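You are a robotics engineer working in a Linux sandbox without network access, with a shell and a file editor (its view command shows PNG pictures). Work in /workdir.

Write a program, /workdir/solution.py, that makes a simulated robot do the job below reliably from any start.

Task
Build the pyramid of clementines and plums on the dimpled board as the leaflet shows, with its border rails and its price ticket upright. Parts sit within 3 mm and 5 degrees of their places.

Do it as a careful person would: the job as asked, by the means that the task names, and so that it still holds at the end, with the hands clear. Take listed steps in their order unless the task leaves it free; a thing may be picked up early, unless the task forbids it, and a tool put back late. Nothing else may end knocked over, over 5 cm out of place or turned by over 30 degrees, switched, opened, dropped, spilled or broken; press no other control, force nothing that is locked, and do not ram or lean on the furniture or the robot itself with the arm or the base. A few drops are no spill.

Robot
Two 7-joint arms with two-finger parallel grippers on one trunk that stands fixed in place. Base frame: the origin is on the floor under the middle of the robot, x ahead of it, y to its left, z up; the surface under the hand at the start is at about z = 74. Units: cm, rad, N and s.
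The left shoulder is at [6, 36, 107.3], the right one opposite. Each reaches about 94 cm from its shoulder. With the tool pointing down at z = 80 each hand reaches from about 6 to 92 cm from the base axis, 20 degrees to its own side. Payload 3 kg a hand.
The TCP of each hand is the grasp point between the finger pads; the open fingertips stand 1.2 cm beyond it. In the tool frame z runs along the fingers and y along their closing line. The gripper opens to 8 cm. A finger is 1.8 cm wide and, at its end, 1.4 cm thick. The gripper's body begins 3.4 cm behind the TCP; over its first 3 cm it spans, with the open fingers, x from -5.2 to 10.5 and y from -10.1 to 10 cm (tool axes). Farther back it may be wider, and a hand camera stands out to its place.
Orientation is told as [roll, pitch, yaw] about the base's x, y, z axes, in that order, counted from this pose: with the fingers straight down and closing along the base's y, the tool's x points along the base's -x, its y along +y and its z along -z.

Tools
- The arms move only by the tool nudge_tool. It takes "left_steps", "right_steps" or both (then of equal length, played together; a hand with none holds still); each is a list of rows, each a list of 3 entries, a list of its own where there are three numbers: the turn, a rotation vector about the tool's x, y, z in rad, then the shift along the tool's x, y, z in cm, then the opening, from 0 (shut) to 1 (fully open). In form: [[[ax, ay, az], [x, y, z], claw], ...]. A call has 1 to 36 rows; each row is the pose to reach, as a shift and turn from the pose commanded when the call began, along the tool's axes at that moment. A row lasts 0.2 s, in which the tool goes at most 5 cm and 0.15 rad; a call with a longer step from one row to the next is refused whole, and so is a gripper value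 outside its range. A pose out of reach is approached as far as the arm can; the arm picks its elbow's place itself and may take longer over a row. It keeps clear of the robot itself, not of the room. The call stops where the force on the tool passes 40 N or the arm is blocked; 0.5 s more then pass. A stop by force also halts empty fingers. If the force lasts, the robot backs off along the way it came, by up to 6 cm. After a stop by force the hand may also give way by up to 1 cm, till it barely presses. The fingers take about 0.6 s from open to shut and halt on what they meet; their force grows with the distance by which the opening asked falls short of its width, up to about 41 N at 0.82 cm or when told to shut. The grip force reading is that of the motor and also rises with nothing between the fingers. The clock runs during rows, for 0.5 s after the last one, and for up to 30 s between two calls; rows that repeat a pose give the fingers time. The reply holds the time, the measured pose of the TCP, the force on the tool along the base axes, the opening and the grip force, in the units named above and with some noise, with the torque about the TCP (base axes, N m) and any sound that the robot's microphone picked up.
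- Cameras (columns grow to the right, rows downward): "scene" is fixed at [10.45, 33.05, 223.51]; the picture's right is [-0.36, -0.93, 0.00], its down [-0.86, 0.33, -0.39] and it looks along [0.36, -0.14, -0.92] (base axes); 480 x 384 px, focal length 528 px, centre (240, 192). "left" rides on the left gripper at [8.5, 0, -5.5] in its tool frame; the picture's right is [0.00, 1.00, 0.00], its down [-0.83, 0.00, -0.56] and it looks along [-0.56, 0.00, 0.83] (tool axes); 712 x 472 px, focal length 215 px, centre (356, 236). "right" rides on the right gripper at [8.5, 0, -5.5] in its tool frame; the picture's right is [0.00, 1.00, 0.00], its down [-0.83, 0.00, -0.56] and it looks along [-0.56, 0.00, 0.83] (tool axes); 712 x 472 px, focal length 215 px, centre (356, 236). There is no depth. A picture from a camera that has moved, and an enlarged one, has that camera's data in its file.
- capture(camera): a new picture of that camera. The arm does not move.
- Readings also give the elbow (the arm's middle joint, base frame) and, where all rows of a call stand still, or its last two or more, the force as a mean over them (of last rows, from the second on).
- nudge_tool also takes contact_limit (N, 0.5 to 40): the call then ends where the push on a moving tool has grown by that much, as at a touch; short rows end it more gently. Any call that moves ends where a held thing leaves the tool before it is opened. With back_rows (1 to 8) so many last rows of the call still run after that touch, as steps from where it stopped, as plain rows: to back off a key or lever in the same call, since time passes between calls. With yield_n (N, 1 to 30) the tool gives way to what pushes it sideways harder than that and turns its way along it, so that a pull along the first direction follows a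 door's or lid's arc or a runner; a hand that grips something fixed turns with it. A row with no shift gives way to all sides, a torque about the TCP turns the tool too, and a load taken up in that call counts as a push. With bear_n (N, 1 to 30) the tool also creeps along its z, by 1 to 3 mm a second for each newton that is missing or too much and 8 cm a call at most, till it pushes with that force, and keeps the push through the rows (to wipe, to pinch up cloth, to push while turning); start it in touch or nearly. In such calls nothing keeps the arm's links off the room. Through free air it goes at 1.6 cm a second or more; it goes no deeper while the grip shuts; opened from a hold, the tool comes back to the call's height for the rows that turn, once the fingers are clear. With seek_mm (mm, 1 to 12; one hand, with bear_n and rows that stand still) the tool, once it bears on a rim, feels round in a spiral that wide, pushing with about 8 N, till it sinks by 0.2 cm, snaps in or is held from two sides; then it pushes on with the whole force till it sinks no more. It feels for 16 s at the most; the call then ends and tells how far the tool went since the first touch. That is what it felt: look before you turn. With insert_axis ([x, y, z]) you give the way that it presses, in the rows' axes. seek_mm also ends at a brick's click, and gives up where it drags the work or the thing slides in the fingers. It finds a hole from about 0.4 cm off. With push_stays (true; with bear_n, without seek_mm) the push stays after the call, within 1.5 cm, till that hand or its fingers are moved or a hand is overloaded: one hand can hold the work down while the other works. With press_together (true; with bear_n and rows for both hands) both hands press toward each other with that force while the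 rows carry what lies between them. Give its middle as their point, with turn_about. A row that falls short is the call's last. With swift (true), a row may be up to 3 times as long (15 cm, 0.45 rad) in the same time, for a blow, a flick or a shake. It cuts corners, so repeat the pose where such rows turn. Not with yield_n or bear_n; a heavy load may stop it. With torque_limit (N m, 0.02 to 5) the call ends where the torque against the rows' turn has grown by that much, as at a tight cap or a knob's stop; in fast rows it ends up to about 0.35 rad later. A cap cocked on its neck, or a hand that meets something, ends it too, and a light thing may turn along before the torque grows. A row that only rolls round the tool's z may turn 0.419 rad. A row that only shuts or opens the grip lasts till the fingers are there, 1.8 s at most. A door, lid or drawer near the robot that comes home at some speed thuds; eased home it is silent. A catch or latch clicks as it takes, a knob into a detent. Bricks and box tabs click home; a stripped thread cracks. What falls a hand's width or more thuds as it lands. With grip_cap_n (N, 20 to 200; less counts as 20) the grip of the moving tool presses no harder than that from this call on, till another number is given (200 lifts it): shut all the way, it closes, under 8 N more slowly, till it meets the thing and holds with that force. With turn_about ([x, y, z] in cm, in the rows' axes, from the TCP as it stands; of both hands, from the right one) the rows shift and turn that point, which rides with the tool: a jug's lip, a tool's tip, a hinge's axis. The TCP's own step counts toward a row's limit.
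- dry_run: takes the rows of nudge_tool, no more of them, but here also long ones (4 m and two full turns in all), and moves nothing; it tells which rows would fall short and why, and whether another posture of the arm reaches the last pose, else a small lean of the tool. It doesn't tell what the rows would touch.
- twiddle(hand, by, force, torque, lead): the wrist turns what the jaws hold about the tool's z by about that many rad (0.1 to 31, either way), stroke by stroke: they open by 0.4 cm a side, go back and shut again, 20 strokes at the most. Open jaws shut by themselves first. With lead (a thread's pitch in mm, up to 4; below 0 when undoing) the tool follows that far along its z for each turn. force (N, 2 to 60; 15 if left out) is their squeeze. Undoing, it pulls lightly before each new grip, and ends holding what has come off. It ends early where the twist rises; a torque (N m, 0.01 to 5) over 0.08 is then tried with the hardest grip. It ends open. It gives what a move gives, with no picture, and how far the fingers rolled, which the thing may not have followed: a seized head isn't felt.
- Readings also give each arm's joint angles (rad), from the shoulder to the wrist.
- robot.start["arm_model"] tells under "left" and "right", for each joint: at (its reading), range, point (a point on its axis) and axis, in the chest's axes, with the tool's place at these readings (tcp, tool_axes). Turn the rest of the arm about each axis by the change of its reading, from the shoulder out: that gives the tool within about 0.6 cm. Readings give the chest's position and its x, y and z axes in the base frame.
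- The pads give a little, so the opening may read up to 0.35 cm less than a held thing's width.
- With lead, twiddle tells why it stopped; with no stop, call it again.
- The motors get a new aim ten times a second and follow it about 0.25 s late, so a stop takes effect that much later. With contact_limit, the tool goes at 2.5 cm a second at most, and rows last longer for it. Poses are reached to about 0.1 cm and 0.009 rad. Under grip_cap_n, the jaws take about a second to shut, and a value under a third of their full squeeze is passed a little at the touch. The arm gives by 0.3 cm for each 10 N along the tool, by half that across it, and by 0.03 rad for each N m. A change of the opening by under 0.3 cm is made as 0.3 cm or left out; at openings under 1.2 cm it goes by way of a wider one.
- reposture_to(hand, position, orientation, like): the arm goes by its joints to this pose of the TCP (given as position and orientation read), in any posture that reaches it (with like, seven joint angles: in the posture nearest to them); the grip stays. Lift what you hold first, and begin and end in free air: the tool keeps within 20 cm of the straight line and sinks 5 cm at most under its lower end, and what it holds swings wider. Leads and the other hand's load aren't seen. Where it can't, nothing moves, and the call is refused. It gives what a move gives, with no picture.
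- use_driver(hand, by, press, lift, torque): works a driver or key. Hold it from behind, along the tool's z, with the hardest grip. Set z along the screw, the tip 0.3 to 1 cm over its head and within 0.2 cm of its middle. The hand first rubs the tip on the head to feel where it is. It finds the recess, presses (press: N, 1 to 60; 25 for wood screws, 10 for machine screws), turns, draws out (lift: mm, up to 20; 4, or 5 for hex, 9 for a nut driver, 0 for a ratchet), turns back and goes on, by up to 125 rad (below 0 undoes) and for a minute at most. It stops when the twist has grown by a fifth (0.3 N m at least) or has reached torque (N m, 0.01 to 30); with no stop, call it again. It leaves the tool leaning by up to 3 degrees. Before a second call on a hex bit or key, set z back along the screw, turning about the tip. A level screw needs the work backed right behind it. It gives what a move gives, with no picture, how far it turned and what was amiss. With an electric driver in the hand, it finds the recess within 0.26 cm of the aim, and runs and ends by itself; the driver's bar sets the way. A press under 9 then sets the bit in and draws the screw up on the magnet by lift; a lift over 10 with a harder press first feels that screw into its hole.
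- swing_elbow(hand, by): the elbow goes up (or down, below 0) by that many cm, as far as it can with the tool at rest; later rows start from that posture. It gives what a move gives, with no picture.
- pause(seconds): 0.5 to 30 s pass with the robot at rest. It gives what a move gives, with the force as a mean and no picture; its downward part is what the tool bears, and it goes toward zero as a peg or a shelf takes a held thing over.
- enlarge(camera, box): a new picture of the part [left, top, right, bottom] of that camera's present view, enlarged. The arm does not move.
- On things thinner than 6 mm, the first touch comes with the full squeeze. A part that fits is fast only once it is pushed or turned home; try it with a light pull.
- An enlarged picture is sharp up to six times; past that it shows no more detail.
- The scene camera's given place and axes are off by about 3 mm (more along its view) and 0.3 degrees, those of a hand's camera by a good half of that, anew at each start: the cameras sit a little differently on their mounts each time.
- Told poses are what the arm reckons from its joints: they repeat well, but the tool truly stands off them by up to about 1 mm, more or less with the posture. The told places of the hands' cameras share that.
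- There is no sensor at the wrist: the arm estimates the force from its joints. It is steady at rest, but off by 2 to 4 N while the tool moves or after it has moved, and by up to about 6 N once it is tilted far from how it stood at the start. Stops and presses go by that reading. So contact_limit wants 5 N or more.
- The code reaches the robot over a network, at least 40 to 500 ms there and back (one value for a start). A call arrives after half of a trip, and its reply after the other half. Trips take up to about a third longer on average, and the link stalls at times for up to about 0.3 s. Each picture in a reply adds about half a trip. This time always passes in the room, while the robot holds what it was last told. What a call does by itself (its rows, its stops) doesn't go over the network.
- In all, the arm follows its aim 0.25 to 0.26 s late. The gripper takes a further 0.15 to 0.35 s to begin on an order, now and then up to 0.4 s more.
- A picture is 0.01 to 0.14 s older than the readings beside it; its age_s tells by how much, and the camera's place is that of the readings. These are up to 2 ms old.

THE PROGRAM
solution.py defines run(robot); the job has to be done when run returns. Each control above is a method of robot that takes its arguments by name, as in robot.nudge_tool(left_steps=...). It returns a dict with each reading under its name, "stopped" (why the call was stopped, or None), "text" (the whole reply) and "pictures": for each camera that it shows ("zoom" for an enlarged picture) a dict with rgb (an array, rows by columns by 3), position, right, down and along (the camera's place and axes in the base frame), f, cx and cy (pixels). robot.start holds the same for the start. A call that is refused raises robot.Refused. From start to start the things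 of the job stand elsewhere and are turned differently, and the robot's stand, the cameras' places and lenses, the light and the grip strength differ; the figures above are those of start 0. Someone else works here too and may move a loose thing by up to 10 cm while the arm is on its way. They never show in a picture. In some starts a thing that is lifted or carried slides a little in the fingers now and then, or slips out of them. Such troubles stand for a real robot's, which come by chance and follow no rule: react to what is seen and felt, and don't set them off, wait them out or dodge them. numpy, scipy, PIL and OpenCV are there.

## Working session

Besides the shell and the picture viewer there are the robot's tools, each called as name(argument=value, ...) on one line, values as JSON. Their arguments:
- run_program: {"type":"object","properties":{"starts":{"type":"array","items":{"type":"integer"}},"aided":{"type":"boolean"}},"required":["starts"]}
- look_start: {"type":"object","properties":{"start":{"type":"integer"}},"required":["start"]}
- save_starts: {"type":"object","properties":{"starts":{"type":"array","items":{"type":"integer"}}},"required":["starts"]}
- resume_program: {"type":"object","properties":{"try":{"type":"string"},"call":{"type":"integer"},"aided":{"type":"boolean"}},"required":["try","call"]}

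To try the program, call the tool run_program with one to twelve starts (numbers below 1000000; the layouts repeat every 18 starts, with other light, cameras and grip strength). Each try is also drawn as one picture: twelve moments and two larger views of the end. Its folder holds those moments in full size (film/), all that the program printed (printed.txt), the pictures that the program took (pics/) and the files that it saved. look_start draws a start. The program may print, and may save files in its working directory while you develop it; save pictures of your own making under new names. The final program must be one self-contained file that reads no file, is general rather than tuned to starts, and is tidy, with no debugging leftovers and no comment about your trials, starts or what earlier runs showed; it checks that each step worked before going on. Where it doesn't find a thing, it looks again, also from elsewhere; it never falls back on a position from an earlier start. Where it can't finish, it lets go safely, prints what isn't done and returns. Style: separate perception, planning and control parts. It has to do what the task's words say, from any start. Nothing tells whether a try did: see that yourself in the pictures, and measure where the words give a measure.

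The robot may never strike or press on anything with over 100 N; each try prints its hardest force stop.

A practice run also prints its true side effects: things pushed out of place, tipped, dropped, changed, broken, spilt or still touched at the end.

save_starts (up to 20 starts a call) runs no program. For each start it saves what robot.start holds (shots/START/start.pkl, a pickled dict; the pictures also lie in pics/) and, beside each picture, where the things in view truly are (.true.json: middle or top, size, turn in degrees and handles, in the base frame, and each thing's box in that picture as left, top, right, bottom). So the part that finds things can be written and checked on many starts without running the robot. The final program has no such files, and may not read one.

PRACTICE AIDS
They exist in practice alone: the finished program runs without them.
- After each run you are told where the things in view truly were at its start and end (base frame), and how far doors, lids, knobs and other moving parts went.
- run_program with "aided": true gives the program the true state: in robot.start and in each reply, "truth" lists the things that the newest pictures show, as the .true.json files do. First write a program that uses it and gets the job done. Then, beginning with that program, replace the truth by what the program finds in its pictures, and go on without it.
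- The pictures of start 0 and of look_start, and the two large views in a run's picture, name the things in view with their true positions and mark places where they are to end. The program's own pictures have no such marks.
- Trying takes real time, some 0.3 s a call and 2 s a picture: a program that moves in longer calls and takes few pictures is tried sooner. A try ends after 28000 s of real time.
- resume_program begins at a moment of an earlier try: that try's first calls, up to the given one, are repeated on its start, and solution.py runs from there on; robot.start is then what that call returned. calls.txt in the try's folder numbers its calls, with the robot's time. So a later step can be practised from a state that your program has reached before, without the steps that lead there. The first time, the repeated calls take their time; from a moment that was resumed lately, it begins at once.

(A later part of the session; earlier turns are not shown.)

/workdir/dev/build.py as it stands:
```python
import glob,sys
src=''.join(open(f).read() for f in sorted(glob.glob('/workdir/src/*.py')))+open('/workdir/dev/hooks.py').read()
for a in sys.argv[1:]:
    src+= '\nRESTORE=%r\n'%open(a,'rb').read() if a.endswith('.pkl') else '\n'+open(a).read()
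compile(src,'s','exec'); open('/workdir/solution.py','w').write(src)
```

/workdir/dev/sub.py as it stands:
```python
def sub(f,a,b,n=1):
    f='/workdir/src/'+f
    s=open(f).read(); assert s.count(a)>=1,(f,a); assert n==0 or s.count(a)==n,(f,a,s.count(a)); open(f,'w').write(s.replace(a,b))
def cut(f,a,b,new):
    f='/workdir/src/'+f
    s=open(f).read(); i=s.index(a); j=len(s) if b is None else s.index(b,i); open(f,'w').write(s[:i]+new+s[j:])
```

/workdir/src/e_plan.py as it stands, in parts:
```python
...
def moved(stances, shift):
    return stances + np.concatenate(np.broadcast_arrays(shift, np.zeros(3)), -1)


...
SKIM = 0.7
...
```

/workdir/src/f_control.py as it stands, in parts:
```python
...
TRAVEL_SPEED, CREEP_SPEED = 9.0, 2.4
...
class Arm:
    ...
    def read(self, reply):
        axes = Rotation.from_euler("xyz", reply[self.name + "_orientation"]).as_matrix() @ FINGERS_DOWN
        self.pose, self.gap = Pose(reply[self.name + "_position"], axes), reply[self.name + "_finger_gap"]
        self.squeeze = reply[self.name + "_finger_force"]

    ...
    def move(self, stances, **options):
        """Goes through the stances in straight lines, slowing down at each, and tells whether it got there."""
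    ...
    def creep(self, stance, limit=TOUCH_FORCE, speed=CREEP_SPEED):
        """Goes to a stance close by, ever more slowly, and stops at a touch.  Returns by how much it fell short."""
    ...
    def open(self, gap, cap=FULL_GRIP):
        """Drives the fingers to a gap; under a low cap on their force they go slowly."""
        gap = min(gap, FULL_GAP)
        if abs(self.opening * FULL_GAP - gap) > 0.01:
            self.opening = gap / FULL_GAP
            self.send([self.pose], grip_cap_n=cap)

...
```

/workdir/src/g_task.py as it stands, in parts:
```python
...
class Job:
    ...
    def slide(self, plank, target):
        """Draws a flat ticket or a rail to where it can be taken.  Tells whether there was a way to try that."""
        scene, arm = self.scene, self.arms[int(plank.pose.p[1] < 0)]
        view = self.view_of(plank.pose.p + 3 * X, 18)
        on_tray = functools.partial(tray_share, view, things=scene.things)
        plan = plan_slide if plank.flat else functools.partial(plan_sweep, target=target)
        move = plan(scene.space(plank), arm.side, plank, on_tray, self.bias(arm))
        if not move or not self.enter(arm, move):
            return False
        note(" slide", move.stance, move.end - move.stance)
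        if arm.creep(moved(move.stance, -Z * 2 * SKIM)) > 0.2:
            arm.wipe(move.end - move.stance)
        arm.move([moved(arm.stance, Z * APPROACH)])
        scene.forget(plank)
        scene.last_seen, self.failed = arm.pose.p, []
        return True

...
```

run_program(starts=[0,2,5,7,10,13])

```text
start 0: the program ran to its end; ended at 306 s after 130 calls; force stops 0; side effects: none; picture: runs/061_start0/film.png
truly, at the start (base frame, cm): dimpled display board middle [62.3, 8.2, 76.7], turned -93.0 degrees; green border rail middle [51.6, -25.6, 75.4], turned -84.0 degrees; green border rail middle [57.9, -22.1, 75.4], turned -88.0 degrees; white border rail middle [62.3, -21.3, 75.4], turned -89.0 degrees; white border rail middle [66.4, -21.7, 75.4], turned -90.0 degrees; clementine middle [57.0, 46.3, 77.1], turned -161.0 degrees; clementine middle [57.0, 39.5, 77.1], turned -160.0 degrees; clementine middle [48.3, 40.0, 76.4], turned 46.0 degrees; clementine middle [48.5, 27.6, 76.4], turned -134.0 degrees; clementine middle [63.7, 46.2, 77.1], turned -71.0 degrees; clementine middle [48.9, 48.1, 76.4], turned 1.0 degrees; clementine middle [63.7, 32.6, 77.1], turned 57.0 degrees; clementine middle [63.8, 25.8, 77.1], turned -74.0 degrees; clementine middle [71.9, 56.8, 76.4], turned -7.0 degrees; clementine middle [89.5, 33.2, 76.4], turned 53.0 degrees; plum middle [85.9, -21.3, 76.4], turned -134.0 degrees
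truly, at the end (base frame, cm): dimpled display board middle [59.8, 8.2, 76.7], turned -92.0 degrees; green border rail middle [51.7, 8.6, 77.6], turned -93.0 degrees; green border rail middle [70.4, 7.8, 77.6], turned -93.0 degrees; white border rail middle [61.5, 17.5, 77.6], turned 177.0 degrees; white border rail middle [60.6, -1.2, 77.6], turned -3.0 degrees; clementine middle [57.0, 39.5, 77.1], turned -160.0 degrees; clementine middle [48.3, 40.0, 76.4], turned 46.0 degrees; clementine middle [48.5, 27.6, 76.4], turned -134.0 degrees; clementine middle [63.7, 46.2, 77.1], turned -71.0 degrees; clementine middle [63.7, 32.6, 77.1], turned 57.0 degrees; clementine middle [63.8, 25.8, 77.1], turned -74.0 degrees; clementine middle [71.9, 56.8, 76.4], turned -7.0 degrees; clementine middle [89.5, 33.2, 76.4], turned 53.0 degrees; plum middle [85.9, -21.3, 76.4], turned -134.0 degrees; plum middle [73.9, -21.8, 77.1], turned -5.0 degrees; plum middle [74.0, -28.7, 77.1], turned 67.0 degrees
[30 80] lost green rail [ 57.93 -22.13  74.  ]
[60 146] lost green rail [ 59.77 -22.15  74.  ]
[71 185] lost green rail [ 59.76 -22.13  74.  ]
The pyramid is built.
SUMMARY 130 calls 306 s

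start 2: the program ran to its end; ended at 324 s after 138 calls; force stops 0; side effects: none; picture: runs/061_start2/film.png
truly, at the start (base frame, cm): dimpled display board middle [53.3, 8.1, 76.7], turned -92.0 degrees; green border rail middle [38.8, -16.0, 75.4], turned -89.0 degrees; green border rail middle [47.6, -37.1, 75.4], turned -172.0 degrees; white border rail middle [43.1, -15.7, 75.4], turned -94.0 degrees; white border rail middle [50.7, -22.0, 75.4], turned -97.0 degrees; clementine middle [39.5, 53.1, 76.4], turned 146.0 degrees; clementine middle [79.4, 48.2, 76.4], turned 79.0 degrees; clementine middle [48.9, 36.4, 77.1], turned 96.0 degrees; clementine middle [40.0, 28.2, 76.4], turned -37.0 degrees; clementine middle [55.3, 50.1, 77.1], turned -69.0 degrees; clementine middle [55.8, 64.3, 76.4], turned 164.0 degrees; clementine middle [55.5, 36.5, 77.1], turned 58.0 degrees; clementine middle [55.7, 29.7, 77.1], turned -73.0 degrees; clementine middle [74.1, 60.8, 76.4], turned -90.0 degrees; clementine middle [62.2, 43.5, 77.1], turned -89.0 degrees; plum middle [65.3, -9.8, 77.1], turned 145.0 degrees
truly, at the end (base frame, cm): dimpled display board middle [49.9, 8.1, 76.7], turned -91.0 degrees; green border rail middle [60.6, 7.7, 77.6], turned -92.0 degrees; green border rail middle [41.8, 8.2, 77.6], turned -92.0 degrees; white border rail middle [51.0, -1.4, 77.6], turned 179.0 degrees; white border rail middle [51.4, 17.4, 77.6], turned 179.0 degrees; clementine middle [39.5, 53.1, 76.4], turned 146.0 degrees; clementine middle [79.4, 48.2, 76.4], turned 79.0 degrees; clementine middle [48.9, 36.4, 77.1], turned 96.0 degrees; clementine middle [40.0, 28.2, 76.4], turned -37.0 degrees; clementine middle [55.3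, 50.1, 77.1], turned -69.0 degrees; clementine middle [55.8, 64.3, 76.4], turned 164.0 degrees; clementine middle [55.5, 36.5, 77.1], turned 58.0 degrees; clementine middle [55.7, 29.7, 77.1], turned -73.0 degrees; clementine middle [74.1, 60.8, 76.4], turned -90.0 degrees; clementine middle [62.2, 43.5, 77.1], turned -89.0 degrees; plum middle [65.3, -9.8, 77.1], turned 145.0 degrees
[30 81] lost green rail [ 38.92 -16.12  74.  ]
[59 148] lost green rail [ 40.59 -16.15  74.  ]
[70 183] lost green rail [ 40.59 -16.19  74.  ]
The pyramid is built.
SUMMARY 138 calls 324 s

start 5: the program ran to its end; ended at 340 s after 141 calls; force stops 0; side effects: none; picture: runs/061_start5/film.png
truly, at the start (base frame, cm): dimpled display board middle [69.5, -8.2, 76.7], turned -91.0 degrees; green border rail middle [54.5, -33.6, 75.4], turned -86.0 degrees; green border rail middle [67.7, -32.9, 75.4], turned 96.0 degrees; white border rail middle [53.3, -10.1, 75.4], turned -92.0 degrees; white border rail middle [72.4, -33.0, 75.4], turned -90.0 degrees; clementine middle [60.4, 48.7, 76.4], turned -157.0 degrees; clementine middle [83.6, 43.9, 76.4], turned -67.0 degrees; clementine middle [62.6, 21.3, 77.1], turned 92.0 degrees; clementine middle [54.3, 33.6, 76.4], turned 7.0 degrees; clementine middle [70.6, 45.5, 76.4], turned 172.0 degrees; clementine middle [69.6, 27.8, 77.1], turned 46.0 degrees; clementine middle [69.2, 21.0, 77.1], turned 54.0 degrees; clementine middle [54.0, 16.9, 76.4], turned 121.0 degrees; clementine middle [76.7, 34.3, 77.1], turned -75.0 degrees; clementine middle [92.8, 32.9, 76.4], turned 143.0 degrees; plum middle [79.1, -25.5, 77.1], turned 146.0 degrees
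truly, at the end (base frame, cm): dimpled display board middle [65.5, -8.2, 76.7], turned -91.0 degrees; green border rail middle [57.4, -8.1, 77.6], turned -91.0 degrees; green border rail middle [76.2, -8.5, 77.6], turned 89.0 degrees; white border rail middle [66.6, -17.6, 77.6], turned -1.0 degrees; white border rail middle [67.0, 1.1, 77.6], turned -1.0 degrees; clementine middle [60.4, 48.7, 76.4], turned -157.0 degrees; clementine middle [83.6, 43.9, 76.4], turned -67.0 degrees; clementine middle [62.6, 21.3, 77.1], turned 92.0 degrees; clementine middle [54.3, 33.6, 76.4], turned 7.0 degrees; clementine middle [70.6, 45.5, 76.4], turned 172.0 degrees; clementine middle [69.6, 27.8, 77.1], turned 46.0 degrees; clementine middle [69.2, 21.0, 77.1], turned 54.0 degrees; clementine middle [54.0, 16.9, 76.4], turned 121.0 degrees; clementine middle [76.7, 34.3, 77.1], turned -75.0 degrees; clementine middle [92.8, 32.9, 76.4], turned 143.0 degrees; plum middle [79.1, -25.5, 77.1], turned 146.0 degrees
[32 102] lost green rail [ 67.77 -32.81  74.  ]
[79 211] lost green rail [ 69.94 -32.77  74.  ]
[100 252] lost white rail [ 73.82 -32.42  74.  ]
The pyramid is built.
SUMMARY 141 calls 340 s

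start 7: the program ran to its end; ended at 322 s after 127 calls; force stops 0; side effects: none; picture: runs/061_start7/film.png
truly, at the start (base frame, cm): dimpled display board middle [47.0, -2.5, 76.7], turned -95.0 degrees; green border rail middle [36.5, -30.3, 75.4], turned -91.0 degrees; green border rail middle [41.9, -28.9, 75.4], turned -82.0 degrees; white border rail middle [47.7, -31.0, 75.4], turned -86.0 degrees; white border rail middle [53.1, -29.2, 75.4], turned -84.0 degrees; clementine middle [34.1, 19.1, 76.4], turned 123.0 degrees; clementine middle [42.0, 34.5, 77.1], turned -160.0 degrees; clementine middle [32.3, 36.7, 76.4], turned 117.0 degrees; clementine middle [42.0, 20.8, 77.1], turned 13.0 degrees; clementine middle [74.0, 30.8, 76.4], turned -20.0 degrees; clementine middle [53.6, 51.0, 76.4], turned -107.0 degrees; clementine middle [34.4, 44.7, 76.4], turned 48.0 degrees; clementine middle [48.8, 20.8, 77.1], turned -74.0 degrees; clementine middle [41.8, 50.2, 76.4], turned -157.0 degrees; clementine middle [73.0, 43.7, 76.4], turned 46.0 degrees; plum middle [60.3, -19.8, 77.1], turned 145.0 degrees
truly, at the end (base frame, cm): dimpled display board middle [45.0, -2.6, 76.7], turned -95.0 degrees; green border rail middle [36.9, -2.0, 77.6], turned 86.0 degrees; green border rail middle [55.7, -3.4, 77.6], turned -95.0 degrees; white border rail middle [47.1, 6.6, 77.6], turned -5.0 degrees; white border rail middle [45.5, -12.1, 77.6], turned -5.0 degrees; clementine middle [34.1, 19.1, 76.4], turned 123.0 degrees; clementine middle [42.0, 34.5, 77.1], turned -160.0 degrees; clementine middle [32.3, 36.7, 76.4], turned 117.0 degrees; clementine middle [42.0, 20.8, 77.1], turned 13.0 degrees; clementine middle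 [74.0, 30.8, 76.4], turned -20.0 degrees; clementine middle [53.6, 51.0, 76.4], turned -107.0 degrees; clementine middle [34.4, 44.7, 76.4], turned 48.0 degrees; clementine middle [48.8, 20.8, 77.1], turned -74.0 degrees; clementine middle [41.8, 50.2, 76.4], turned -157.0 degrees; clementine middle [73.0, 43.7, 76.4], turned 46.0 degrees; plum middle [60.3, -19.8, 77.1], turned 145.0 degrees
[30 92] lost green rail [ 41.8  -28.96  74.  ]
[57 152] lost green rail [ 45.11 -30.15  74.  ]
[67 189] lost green rail [ 45.09 -30.27  74.  ]
The pyramid is built.
SUMMARY 127 calls 322 s

start 10: the program ran to its end; ended at 343 s after 133 calls; force stops 1, the hardest at 40 N; side effects: none; picture: runs/061_start10/film.png
truly, at the start (base frame, cm): dimpled display board middle [53.1, 8.0, 76.7], turned -90.0 degrees; green border rail middle [42.4, -16.9, 75.4], turned -90.0 degrees; green border rail middle [47.0, -23.9, 75.4], turned -87.0 degrees; white border rail middle [52.0, -23.3, 75.4], turned -90.0 degrees; white border rail middle [57.3, -22.5, 75.4], turned -85.0 degrees; clementine middle [46.5, 59.5, 76.4], turned 161.0 degrees; clementine middle [77.5, 42.2, 76.4], turned -142.0 degrees; clementine middle [47.0, 32.6, 77.1], turned 95.0 degrees; clementine middle [47.0, 25.8, 77.1], turned 13.0 degrees; clementine middle [53.7, 46.2, 77.1], turned -71.0 degrees; clementine middle [39.3, 49.1, 76.4], turned 21.0 degrees; clementine middle [38.0, 32.4, 76.4], turned 57.0 degrees; clementine middle [53.8, 25.8, 77.1], turned -74.0 degrees; clementine middle [70.2, 54.3, 76.4], turned 19.0 degrees; clementine middle [60.6, 39.5, 77.1], turned -90.0 degrees; plum middle [65.3, -14.8, 77.1], turned 145.0 degrees
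truly, at the end (base frame, cm): dimpled display board middle [50.1, 8.0, 76.7], turned -89.0 degrees; green border rail middle [42.0, 8.0, 77.6], turned -89.0 degrees; green border rail middle [60.7, 8.2, 77.6], turned -89.0 degrees; white border rail middle [51.5, -1.3, 77.6], turned -179.0 degrees; white border rail middle [51.3, 17.4, 77.6], turned 1.0 degrees; clementine middle [46.5, 59.5, 76.4], turned 161.0 degrees; clementine middle [77.5, 42.2, 76.4], turned -142.0 degrees; clementine middle [47.0, 32.6, 77.1], turned 95.0 degrees; clementine middle [47.0, 25.8, 77.1], turned 13.0 degrees; clementine middle [53.7, 46.2, 77.1], turned -71.0 degrees; clementine middle [39.3, 49.1, 76.4], turned 21.0 degrees; clementine middle [38.0, 32.4, 76.4], turned 57.0 degrees; clementine middle [53.8, 25.8, 77.1], turned -74.0 degrees; clementine middle [70.2, 54.3, 76.4], turned 19.0 degrees; clementine middle [60.6, 39.5, 77.1], turned -90.0 degrees; plum middle [65.3, -14.8, 77.1], turned 145.0 degrees
[30 88] lost green rail [ 47.   -23.81  74.  ]
[61 163] lost green rail [ 49.6 -23.8  74. ]
[72 206] lost green rail [ 49.62 -23.75  74.  ]
The pyramid is built.
SUMMARY 133 calls 343 s

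start 13: the program ran to its end; ended at 346 s after 130 calls; force stops 0; side effects: none; picture: runs/061_start13/film.png
truly, at the start (base frame, cm): dimpled display board middle [50.3, 12.2, 76.7], turned -86.0 degrees; green border rail middle [40.6, -15.6, 75.4], turned -87.0 degrees; green border rail middle [46.0, -18.3, 75.4], turned -85.0 degrees; white border rail middle [52.6, -20.4, 75.4], turned -89.0 degrees; white border rail middle [57.4, -18.0, 75.4], turned -90.0 degrees; clementine middle [47.0, 51.3, 77.1], turned -161.0 degrees; clementine middle [37.6, 49.3, 76.4], turned 9.0 degrees; clementine middle [53.7, 63.2, 76.4], turned 28.0 degrees; clementine middle [78.4, 38.7, 76.4], turned 58.0 degrees; clementine middle [42.0, 61.4, 76.4], turned 16.0 degrees; clementine middle [39.3, 39.8, 76.4], turned 23.0 degrees; clementine middle [77.5, 47.8, 76.4], turned -138.0 degrees; clementine middle [53.8, 30.8, 77.1], turned -74.0 degrees; clementine middle [60.5, 51.2, 77.1], turned -73.0 degrees; clementine middle [38.5, 28.5, 76.4], turned -84.0 degrees; plum middle [73.1, -35.2, 76.4], turned 13.0 degrees
truly, at the end (base frame, cm): dimpled display board middle [50.5, 12.2, 76.7], turned -85.0 degrees; green border rail middle [42.5, 11.5, 77.6], turned -86.0 degrees; green border rail middle [61.1, 13.0, 77.6], turned -86.0 degrees; white border rail middle [52.6, 2.9, 77.6], turned -176.0 degrees; white border rail middle [51.1, 21.6, 77.6], turned -176.0 degrees; clementine middle [47.0, 51.3, 77.1], turned -161.0 degrees; clementine middle [37.6, 49.3, 76.4], turned 9.0 degrees; clementine middle [53.7, 63.2, 76.4], turned 28.0 degrees; clementine middle [78.4, 38.7, 76.4], turned 58.0 degrees; clementine middle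 [42.0, 61.4, 76.4], turned 16.0 degrees; clementine middle [39.3, 39.8, 76.4], turned 23.0 degrees; clementine middle [77.5, 47.8, 76.4], turned -138.0 degrees; clementine middle [53.8, 30.8, 77.1], turned -74.0 degrees; clementine middle [60.5, 51.2, 77.1], turned -73.0 degrees; clementine middle [38.5, 28.5, 76.4], turned -84.0 degrees; plum middle [73.1, -35.2, 76.4], turned 13.0 degrees
[30 94] lost green rail [ 46.01 -18.33  74.  ]
[49 142] lost green rail [ 50.01 -19.39  74.  ]
[52 153] lost green rail [ 50.02 -19.38  74.  ]
The pyramid is built.
SUMMARY 130 calls 346 s
```

```bash
cd /workdir && for s in 10 5; do echo "== $s"; cut -c1-200 runs/061_start$s/log.txt | grep -vE "held|put |sits|guesses" | sed -n '4,60p'; done; for s in 0 2 7 13; do echo "== $s"; grep -E "slide|found|!|SET" runs/061_start$s/log.txt | tail -n +2| cut -c1-170; done
```

```text
== 10
[25 66] found [('clementine', [46.6, 59.4, 76.3], 0), ('clementine', [60.5, 39.3, 77.2], 0), ('clementine', [70.3, 54.2, 76.4], 0)]
[25 66]   upright 1.61 0.75 0.5
[25 66] survey [59.87  5.84 74.  ] [69.25  5.97 74.  ] [54.39  8.19 74.  ] -89.48 missing 0
[25 66] SET-UP [ 47.   -23.81  74.  ] [ 52.02 -23.25  74.  ] [ 2.56 -0.02  0.   -0.06  0.    0.  ] 0.36
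[27 81]    ! right changed by as much as was asked; the commanded pose now lies [] off [0.06 0.05 1.42] F [-0.7, -1.1, -1.2] gap 8.0
[30 88] wanted [ 49.56 -23.83  74.  ] 89.6
[30 88] lost green rail [ 47.   -23.81  74.  ]
[33 97] found [('green rail', [49.6, -23.8, 74.0], 0)]
[33 97] == placed 0 setbacks 0 missing 0
[33 97]  seize green rail [ 42.38 -18.4   76.8 ] yaw 89 lean [0. 0.] gap 4.0 hold [-1.5  0.   2.8] cost 1.53
[36 108]   loose green rail 0.99 True [-0.01  0.13 -0.  ]
[38 114]   gripped 1.91 42.8 [-0.06 -0.08  0.01]
[46 130]   seated [-0.03 -0.    0.07] 0.08
[49 134] == placed 1 setbacks 0 missing 0
[49 134] pull [-3.1  0.  -0. ]
[49 134]  seize green rail [44.97  9.6  79.02] yaw -89 lean [0. 0.] gap 4.0 hold [-1.5  0.   2.8] cost 1.97
[57 157]   gripped 1.93 42.6 [-0.02 -0.04  0.01]
[61 163] == placed 1 setbacks 1 missing 0
[61 163] lost green rail [ 49.6 -23.8  74. ]
[61 163] == placed 1 setbacks 2 missing 1
[65 178] found [('green rail', [49.6, -23.7, 74.0], 0)]
[68 195]  slide [ 49.62 -23.75  78.05  -0.01   0.     0.  ] [-3.5  0.   0.   0.   0.   0. ]
[69 199]    ! right passed its limit at 40 N (the readings are from after the st [] off [0.   0.02 1.39] F [-1.0, -1.0, -0.7] gap 8.0
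[72 206] lost green rail [ 49.62 -23.75  74.  ]
[72 206] == placed 1 setbacks 3 missing 1
[74 209] found [('green rail', [46.1, -23.8, 74.0], 0)]
[74 209]  seize green rail [ 46.11 -25.26  76.45] yaw 89 lean [ 0. -0.] gap 4.0 hold [-1.5   0.    2.45] cost 1.04
[77 217]   loose green rail 0.98 True [ 0.02  0.2  -0.  ]
[80 224]   gripped 1.93 42.9 [ 0.    0.04 -0.03]
[90 244]   seated [-0.06 -0.04 -0.04] 0.25
[93 248] == placed 2 setbacks 0 missing 0
[93 248]  seize white rail [ 57.36 -23.97  76.45] yaw 94 lean [0. 0.] gap 3.2 hold [-1.5   0.    2.45] cost 0.90
[97 255]   loose white rail 1.0 True [0.02 0.1  0.  ]
[99 261]   gripped 1.93 42.9 [-0.03 -0.02  0.07]
[106 279]   seated [ 0.04 -0.04  0.04] 0.3
[109 283] == placed 3 setbacks 0 missing 0
[109 283]  seize white rail [ 52.01 -24.75  76.45] yaw 89 lean [0. 0.] gap 4.0 hold [-1.5   0.    2.45] cost 0.49
[113 292]   loose white rail 1.0 True [0.01 0.1  0.  ]
[115 298]   gripped 1.93 42.7 [-0.02 -0.02  0.05]
[122 314]   seated [-0.02  0.04  0.  ] 0.19
[125 318] == placed 4 setbacks 0 missing 0
The pyramid is built.
== 5
[27 80] found [('clementine', [76.8, 34.3, 77.0], 0), ('clementine', [83.8, 44.0, 76.3], 0), ('clementine', [62.7, 21.4, 77.2], 0)]
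[27 80]   upright 1.66 0.79 0.4
[27 80] survey [74.97 -3.82 74.  ] [84.35 -4.04 74.  ] [70.85 -8.19 74.  ] -91.39 missing 0
[27 80] SET-UP [ 67.77 -32.81  74.  ] [ 72.46 -32.92  74.  ] [ 2.24  0.    0.   -0.11  0.    0.  ] 0.41
[29 96]    ! right changed by as much as was asked; the commanded pose now lies [] off [ 0.09 -0.03  1.4 ] F [-0.8, -1.3, 3.1] gap 7.99
[32 102] wanted [ 70.01 -32.81  74.  ] 90.03
[32 102] lost green rail [ 67.77 -32.81  74.  ]
[34 105] found [('green rail', [70.0, -32.7, 74.0], 0)]
[34 105] == placed 0 setbacks 0 missing 0
[34 105]  seize green rail [ 54.73 -35.06  76.8 ] yaw 93 lean [-0.  0.] gap 4.0 hold [-1.5  0.   2.8] cost 1.54
[37 115]   loose green rail 0.98 True [-0.02  0.01 -0.  ]
[39 121]   gripped 1.92 38.7 [ 0.01 -0.02  0.02]
[47 136]   seated [ 0.04  0.02 -0.01] 0.17
[50 140] == placed 1 setbacks 0 missing 0
[50 140] pull [-4.2   0.01 -0.  ]
[50 140]  seize white rail [ 53.35 -11.56  76.8 ] yaw 88 lean [ 0. -0.] gap 3.2 hold [-1.5  0.   2.8] cost 0.76
[53 144]   loose white rail 1.0 True [ 0.01 -0.05 -0.  ]
[55 149]   gripped 1.92 38.9 [-0.04  0.    0.02]
[61 163] == placed 1 setbacks 1 missing 0
[61 163] pull [-4.2   0.01 -0.  ]
[61 163]  seize green rail [61.44 -9.48 79.  ] yaw 88 lean [0. 0.] gap 4.0 hold [-1.5  0.   2.8] cost 1.62
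[67 176]   gripped 1.92 39.2 [ 0.06 -0.02  0.07]
[71 182] == placed 1 setbacks 2 missing 0
[75 200]  slide [ 69.94 -32.77  78.05  -0.     0.     0.  ] [-3.03  1.75  0.    0.    0.    0.  ]
[76 204]    ! right changed by as much as was asked; the commanded pose now lies [] off [ 0.07 -0.03  1.41] F [0.6, -0.6, 3.0] gap 7.97
[79 211] lost green rail [ 69.94 -32.77  74.  ]
[79 211] == placed 1 setbacks 3 missing 1
[81 213] found [('green rail', [67.0, -31.0, 74.0], 0)]
[81 213]  seize green rail [ 67.03 -32.53  76.8 ] yaw 90 lean [ 0. -0.] gap 4.0 hold [-1.5  0.   2.8] cost 1.49
[84 222]   loose green rail 1.0 True [ 0.01  0.01 -0.  ]
[86 227]   gripped 1.92 38.7 [ 0.02 -0.01  0.01]
[93 242]   seated [-0.   -0.04  0.  ] 0.21
[96 245] == placed 2 setbacks 0 missing 0
[96 245]  seize white rail [ 72.46 -34.42  76.45] yaw 90 lean [ 0. -0.] gap 4.0 hold [-1.5   0.    2.45] cost 0.49
[100 252]   loose white rail 0.3 True [1.35 0.5  0.  ]
[100 252] lost white rail [ 73.82 -32.42  74.  ]
[100 252] found [('white rail', [73.8, -38.5, 74.0], 0)]
[100 252] == placed 2 setbacks 1 missing 0
[100 252]  seize white rail [ 54.88 -34.96  76.5 ] yaw 93 lean [ 0. -0.] gap 4.0 hold [-1.5   0.    2.45] cost 0.65
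[104 259]   loose white rail 1.0 True [-0.04 -0.1  -0.  ]
[106 265]   gripped 1.95 38.8 [ 0.04 -0.    0.01]
[114 281]   seated [ 0.04  0.01 -0.03] 0.16
[117 284] == placed 3 setbacks 0 missing 0
[117 284]  seize white rail [ 73.79 -40.02  76.45] yaw 89 lean [ 0. -0.] gap 4.0 hold [-1.5   0.    2.45] cost 0.49
[121 292]   loose white rail 1.0 True [ 0.09  0.07 -0.  ]
[123 298]   gripped 1.95 39.4 [-0.04 -0.03  0.02]
[131 316]   seated [ 0.03 -0.02 -0.01] 0.24
[134 320] == placed 4 setbacks 0 missing 0
The pyramid is built.
== 0
[25 60] SET-UP [ 57.93 -22.13  74.  ] [ 62.22 -21.4   74.  ] [ 1.85  0.03  0.   -0.02  0.    0.  ] 0.36
[27 74]    ! right changed by as much as was asked; the commanded pose now lies [] off [ 0.06 -0.02  1.37] F [1.8, -1.8, 0.4] gap 8.0
[33 88] found [('green rail', [59.8, -22.1, 74.0], 0)]
[64 160] found [('green rail', [59.8, -22.1, 74.0], 0)]
[67 175]  slide [ 59.76 -22.13  78.05   0.02   0.     0.  ] [-3.03  1.75  0.    0.    0.    0.  ]
[68 178]    ! right changed by as much as was asked; the commanded pose now lies [] off [ 0.12 -0.03  1.4 ] F [0.9, 0.2, -1.5] gap 7.96
[73 187] found [('green rail', [56.8, -20.3, 74.0], 0)]
== 2
[25 61] SET-UP [ 38.92 -16.12  74.  ] [ 43.2  -15.86  74.  ] [ 1.81 -0.11  0.   -0.08  0.    0.  ] 0.36
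[27 75]    ! right changed by as much as was asked; the commanded pose now lies [] off [0.   0.05 1.4 ] F [1.6, -2.8, 1.9] gap 8.02
[33 90] found [('green rail', [40.6, -16.1, 74.0], 0)]
[63 163] found [('green rail', [40.6, -16.2, 74.0], 0)]
[66 174]  slide [ 40.59 -16.19  78.05  -0.1    0.     0.  ] [-1.5  0.   0.   0.   0.   0. ]
[67 177]    ! right changed by as much as was asked; the commanded pose now lies [] off [0.   0.07 1.37] F [0.0, 0.2, 1.7] gap 7.98
[72 185] found [('green rail', [39.3, -16.2, 74.0], 0)]
[100 244]    ! right changed by as much as was asked; the commanded pose now lies [] off [-0.03  0.03  0.55] F [-1.3, -0.9, 3.0] gap 1.94
== 7
[25 69] SET-UP [ 41.8  -28.96  74.  ] [ 47.59 -31.08  74.  ] [ 3.28 -1.29  0.   -0.07  0.    0.  ] 0.37
[27 84]    ! right changed by as much as was asked; the commanded pose now lies [] off [ 0.   -0.06  1.39] F [-4.3, -3.5, 15.7] gap 8.01
[33 101] found [('green rail', [45.1, -30.2, 74.0], 0)]
[60 162] found [('green rail', [45.1, -30.3, 74.0], 0)]
[63 178]  slide [ 45.09 -30.27  78.05   0.07   0.     0.  ] [-3.03 -1.75  0.    0.    0.    0.  ]
[64 182]    ! right changed by as much as was asked; the commanded pose now lies [] off [-0.03 -0.    1.35] F [-1.5, -0.2, 1.1] gap 7.92
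[69 191] found [('green rail', [42.2, -31.9, 74.0], 0)]
== 13
[25 70] SET-UP [ 46.01 -18.33  74.  ] [ 52.48 -20.43  74.  ] [ 4.   -1.15  0.   -0.07  0.    0.  ] 0.37
[27 85]    ! right changed by as much as was asked; the commanded pose now lies [] off [-0.    0.04  1.41] F [0.1, 0.5, 0.9] gap 8.01
[33 104] found [('green rail', [50.0, -19.4, 74.0], 0)]
[52 153] found [('green rail', [50.0, -19.4, 74.0], 0)]
[54 159] found [('green rail', [50.0, -19.4, 74.0], 0)]
[57 178]  slide [ 50.02 -19.42  78.05   0.02   0.     0.  ] [-3.03  1.75  0.    0.    0.    0.  ]
[58 182]    ! right changed by as much as was asked; the commanded pose now lies [] off [0.09 0.   1.39] F [0.6, 0.2, 1.3] gap 7.98
[63 192] found [('green rail', [47.1, -17.6, 74.0], 0)]
[112 302]    ! right changed by as much as was asked; the commanded pose now lies [] off [-0.03 -0.    1.61] F [0.7, -0.9, -1.6] gap 1.95
```

```bash
cd /workdir && cat > /tmp/ed.py <<'EOF'
exec(open('/workdir/dev/sub.py').read())
sub('g_task.py','if arm.creep(moved(move.stance, -Z * 2 * SKIM)) > 0.2:','if arm.creep(moved(move.stance, -Z * 2 * SKIM), speed=CREEP_SPEED / 2) > 0.2:')
EOF
python3 /tmp/ed.py; python3 dev/build.py runs/059_start336/state_092.pkl
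```

```text
(no output)
```

resume_program(try="058_start336", call=117)

```text
start 336: the program ran to its end; ended at 1038 s after 312 calls; force stops 0; side effects: none; picture: runs/062_start336/film.png
truly, at the start (base frame, cm): dimpled display board middle [51.6, 10.5, 76.7], turned -92.0 degrees; green border rail middle [39.0, -14.9, 75.4], turned -100.0 degrees; green border rail middle [47.0, -16.2, 75.4], turned -91.0 degrees; white border rail middle [52.0, -17.0, 75.4], turned -86.0 degrees; white border rail middle [57.8, -37.9, 75.4], turned -96.0 degrees; clementine middle [62.1, 63.2, 76.4], turned -109.0 degrees; clementine middle [43.1, 57.1, 76.4], turned -80.0 degrees; clementine middle [77.1, 46.8, 76.4], turned -151.0 degrees; clementine middle [40.7, 32.6, 76.4], turned -83.0 degrees; clementine middle [51.6, 61.7, 76.4], turned -68.0 degrees; clementine middle [39.4, 42.2, 76.4], turned 101.0 degrees; clementine middle [54.3, 36.9, 77.1], turned 56.0 degrees; clementine middle [54.3, 30.1, 77.1], turned -74.0 degrees; clementine middle [77.5, 57.1, 76.4], turned -159.0 degrees; clementine middle [61.1, 43.7, 77.1], turned -90.0 degrees; plum middle [58.7, -12.2, 76.4], turned 11.0 degrees
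truly, at the end (base frame, cm): dimpled display board middle [49.8, 10.5, 76.7], turned -92.0 degrees; green border rail middle [41.8, 10.9, 77.6], turned -92.0 degrees; green border rail middle [60.5, 10.1, 77.6], turned -92.0 degrees; white border rail middle [50.8, 1.2, 77.6], turned -2.0 degrees; white border rail middle [51.5, 19.9, 77.6], turned 177.0 degrees; clementine middle [51.1, 10.5, 84.2], turned -170.0 degrees; clementine middle [45.8, 16.4, 78.3], turned -80.0 degrees; clementine middle [51.1, 10.4, 78.3], turned 174.0 degrees; clementine middle [50.9, 4.8, 78.3], turned -143.0 degrees; clementine middle [57.0, 15.9, 78.3], turned -72.0 degrees; clementine middle [45.3, 5.1, 78.3], turned 73.0 degrees; clementine middle [51.4, 16.1, 78.3], turned 52.0 degrees; clementine middle [45.6, 10.7, 78.3], turned -46.0 degrees; clementine middle [56.5, 4.7, 78.3], turned -113.0 degrees; clementine middle [56.8, 10.2, 78.3], turned -34.0 degrees; plum middle [48.2, 7.7, 81.4], turned 10.0 degrees
[95 286] lost white rail [ 58.06 -38.03  74.  ]
[95 286] lost white rail [ 53.99 -37.3   74.  ]
[106 336] lost white rail [ 54.   -37.25  74.  ]
The pyramid is built.
SUMMARY 404 calls 1038 s
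```

```bash
cd /workdir && python3 dev/final.py && cp solution.py bak/final_063.py && cp -r src bak/src_063 && md5sum solution.py && diff bak/final_058.py solution.py
```

```text
unused: ['run']
unused local probes {'step'}
2285 lines; over 130: []
5e342a6495544a487856d534db716fa6  solution.py
666c666
< RAIL_NUDGES = [(x, 0, 0, 0, 0, yaw) for x, yaw in ((1.2, 0), (-1.2, 0), (0, 0.06), (0, -0.06))]
---
> RAIL_NUDGES = [np.insert(step, 2, (0, 0, 0)) for step in np.concatenate(both(np.diag([1.2, 0.7, 0.06])))]
838a839,845
> def vouches(view, rail, others):
>     """Whether a view shows enough of a rail, with one of its ends, and it is not a known one taken for nearer than it is."""
>     known = [face_of(other, view.pose.p) for other in others if other.kind == rail.kind]
>     return (in_sight(rail, view, others) > 0.45 and Sighting(rail, view, others, REACHES[-1]).crosswise.sum() > 4
>             and all(rail.solids[0].hides(view.pose.p, face, 0).mean() < 0.5 for face in known))
> 
> 
845,846c852,853
<         margin = support - (0.55 if not roll and pose.p[2] == TABLE_Z else 0.8)
<         if margin > 0 and could_lie(rail, others) and max(in_sight(rail, view, others) for view in views) > 0.45:
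---
>         margin = support - (0.8 if pose.p[2] > TABLE_Z else 0.72 if roll else 0.55)
>         if margin > 0 and could_lie(rail, others) and any(vouches(view, rail, others) for view in views):
1491c1498
< def plan_plank_take(space, side, plank, target, bias):
---
> def plan_plank_take(space, side, plank, target, bias, dearest=HOPELESS):
1496c1503
<         if price >= (move.cost if move else HOPELESS):
---
>         if price >= min(move.cost if move else np.inf, dearest):
1625a1633,1669
> def plan_sweep(space, side, rail, on_tray, bias, target):
>     """A rail that cannot be taken where it lies is drawn and turned, under the tips of the open fingers, to a pose close by
>     where it can.  The space is that without it."""
>     start, outline = rail.pose.levelled(), np.concatenate([solid.wire(1.0) for solid in rail.solids_at(Pose())])
>     stances = plank_stances(side, start @ Pose.level(0, 0, 0, np.pi / 2), plank_hold(0, rail.height + FINGER_TIP, 0))
> 
>     def after(change):
>         return Pose.level(*(start.p + change[:3]), start.yaw + change[3])
> 
>     def room(points):
>         to_edge = (TABLE_HALF - np.abs(space.table.pose.into(points)[:, :2])).min()
>         return np.array([solid.distance(points).min() for solid, _ in space.obstacles[1:]] + [to_edge])
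> 
>     def free(change):
>         way = [after(share * change).out(outline) for share in np.linspace(0, 1, 7)]
>         squeeze = np.minimum(room(way[0]), 0.5) - room(np.concatenate(way))
>         return squeeze.max() < 0.15 and max(map(on_tray, way)) < on_tray(way[0]) + 0.04
> 
>     def effort(change):
>         return 0.2 * norm(change[:3]) + 1.5 * abs(change[3])
> 
>     changes = [np.array([*turn(Z * way) @ X * distance, angle, 0, 0]) for way in degrees(0, 330, 30)
>                for distance in (1.5, 3.5, 6, 9) for angle in degrees(-60, 60, 20)]
>     move, bound = None, HOPELESS
>     for change in sorted(changes, key=effort):
>         if effort(change) >= bound:
>             break
>         take = free(change) and plan_plank_take(space, side, Thing(rail.kind, after(change), rail.roll), target, bias, 1.0)
>         if take:
>             ends = stances + change
>             costs = effort(change) + take.cost + bias(stances) + strain(side, ends) + space.crowding(side, ends, FULL_GAP)
>             best, bound = best_stance(space, side, stances, costs, FULL_GAP, bound)
>             if best is not None:
>                 move = Move(stances[best], [moved(stances[best], Z * APPROACH)], FULL_GAP, None, bound, ends[best])
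>     return move
> 
> 
1691,1695c1735,1739
<     def wipe(self, shift):
<         """Draws the fingertips slowly over what they touch, bearing on it."""
<         count = int(norm(shift) / (CREEP_SPEED * ROW_TIME / 1.5)) + 1
<         shares = np.clip(np.arange(-2, count + 1) / count, 0, 1)
<         self.send([self.pose.shifted(share * shift) for share in shares], bear_n=0.75 * TOUCH_FORCE)
---
>     def wipe(self, change):
>         """Slowly changes the stance by so much, while the fingertips bear on what they touch."""
>         count = len(between(0 * change, change, CREEP_SPEED * ROW_TIME / 1.5, 0.04))
>         rows = self.stance + np.outer(np.clip(np.arange(-2, count + 1) / count, 0, 1), change)
>         self.send([stance_pose(row) for row in rows], bear_n=0.75 * TOUCH_FORCE)
2145,2148c2189,2192
<     def slide(self, ticket):
<         """Draws a flat ticket to where it can be pinched.  Tells whether there was a way to try that."""
<         scene, arm = self.scene, self.arms[int(ticket.pose.p[1] < 0)]
<         view = self.view_of(ticket.pose.p + 3 * X, 18)
---
>     def slide(self, plank, target):
>         """Draws a flat ticket or a rail to where it can be taken.  Tells whether there was a way to try that."""
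>         scene, arm = self.scene, self.arms[int(plank.pose.p[1] < 0)]
>         view = self.view_of(plank.pose.p + 3 * X, 18)
2150c2194,2195
<         move = plan_slide(scene.space(ticket), arm.side, ticket, on_tray, self.bias(arm))
---
>         plan = plan_slide if plank.flat else functools.partial(plan_sweep, target=target)
>         move = plan(scene.space(plank), arm.side, plank, on_tray, self.bias(arm))
2153,2154c2198,2199
<         arm.creep(moved(move.stance, -Z * 2 * SKIM))
<         arm.wipe((move.end - move.stance)[:3])
---
>         if arm.creep(moved(move.stance, -Z * 2 * SKIM), speed=CREEP_SPEED / 2) > 0.2:
>             arm.wipe(move.end - move.stance)
2156c2201
<         scene.forget(ticket)
---
>         scene.forget(plank)
2160c2205
<     def free_ticket(self, ticket, choice):
---
>     def free_ticket(self, ticket, target, choice):
2164c2209
<             return (hard or ticket.pose.tilt > 0.1 or len(self.failed) > 1) and self.slide(ticket)
---
>             return (hard or ticket.pose.tilt > 0.1 or len(self.failed) > 1) and self.slide(ticket, target)
2176c2221
<         Parts that seem out of the hands' reach are looked for anew."""
---
>         Parts that seem out of the hands' reach are looked for anew; a rail that still does so is moved."""
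2182c2227
<         if place.kind == "ticket" and self.free_ticket(things[0], choice):
---
>         if place.kind == "ticket" and self.free_ticket(things[0], target, choice):
2185,2186c2230,2232
<             for thing in things:
<                 scene.forget(thing)
---
>             if not (place.kind in RAILS and self.setbacks > 1 and any(self.slide(rail, target) for rail in things)):
>                 for thing in things:
>                     scene.forget(thing)
```

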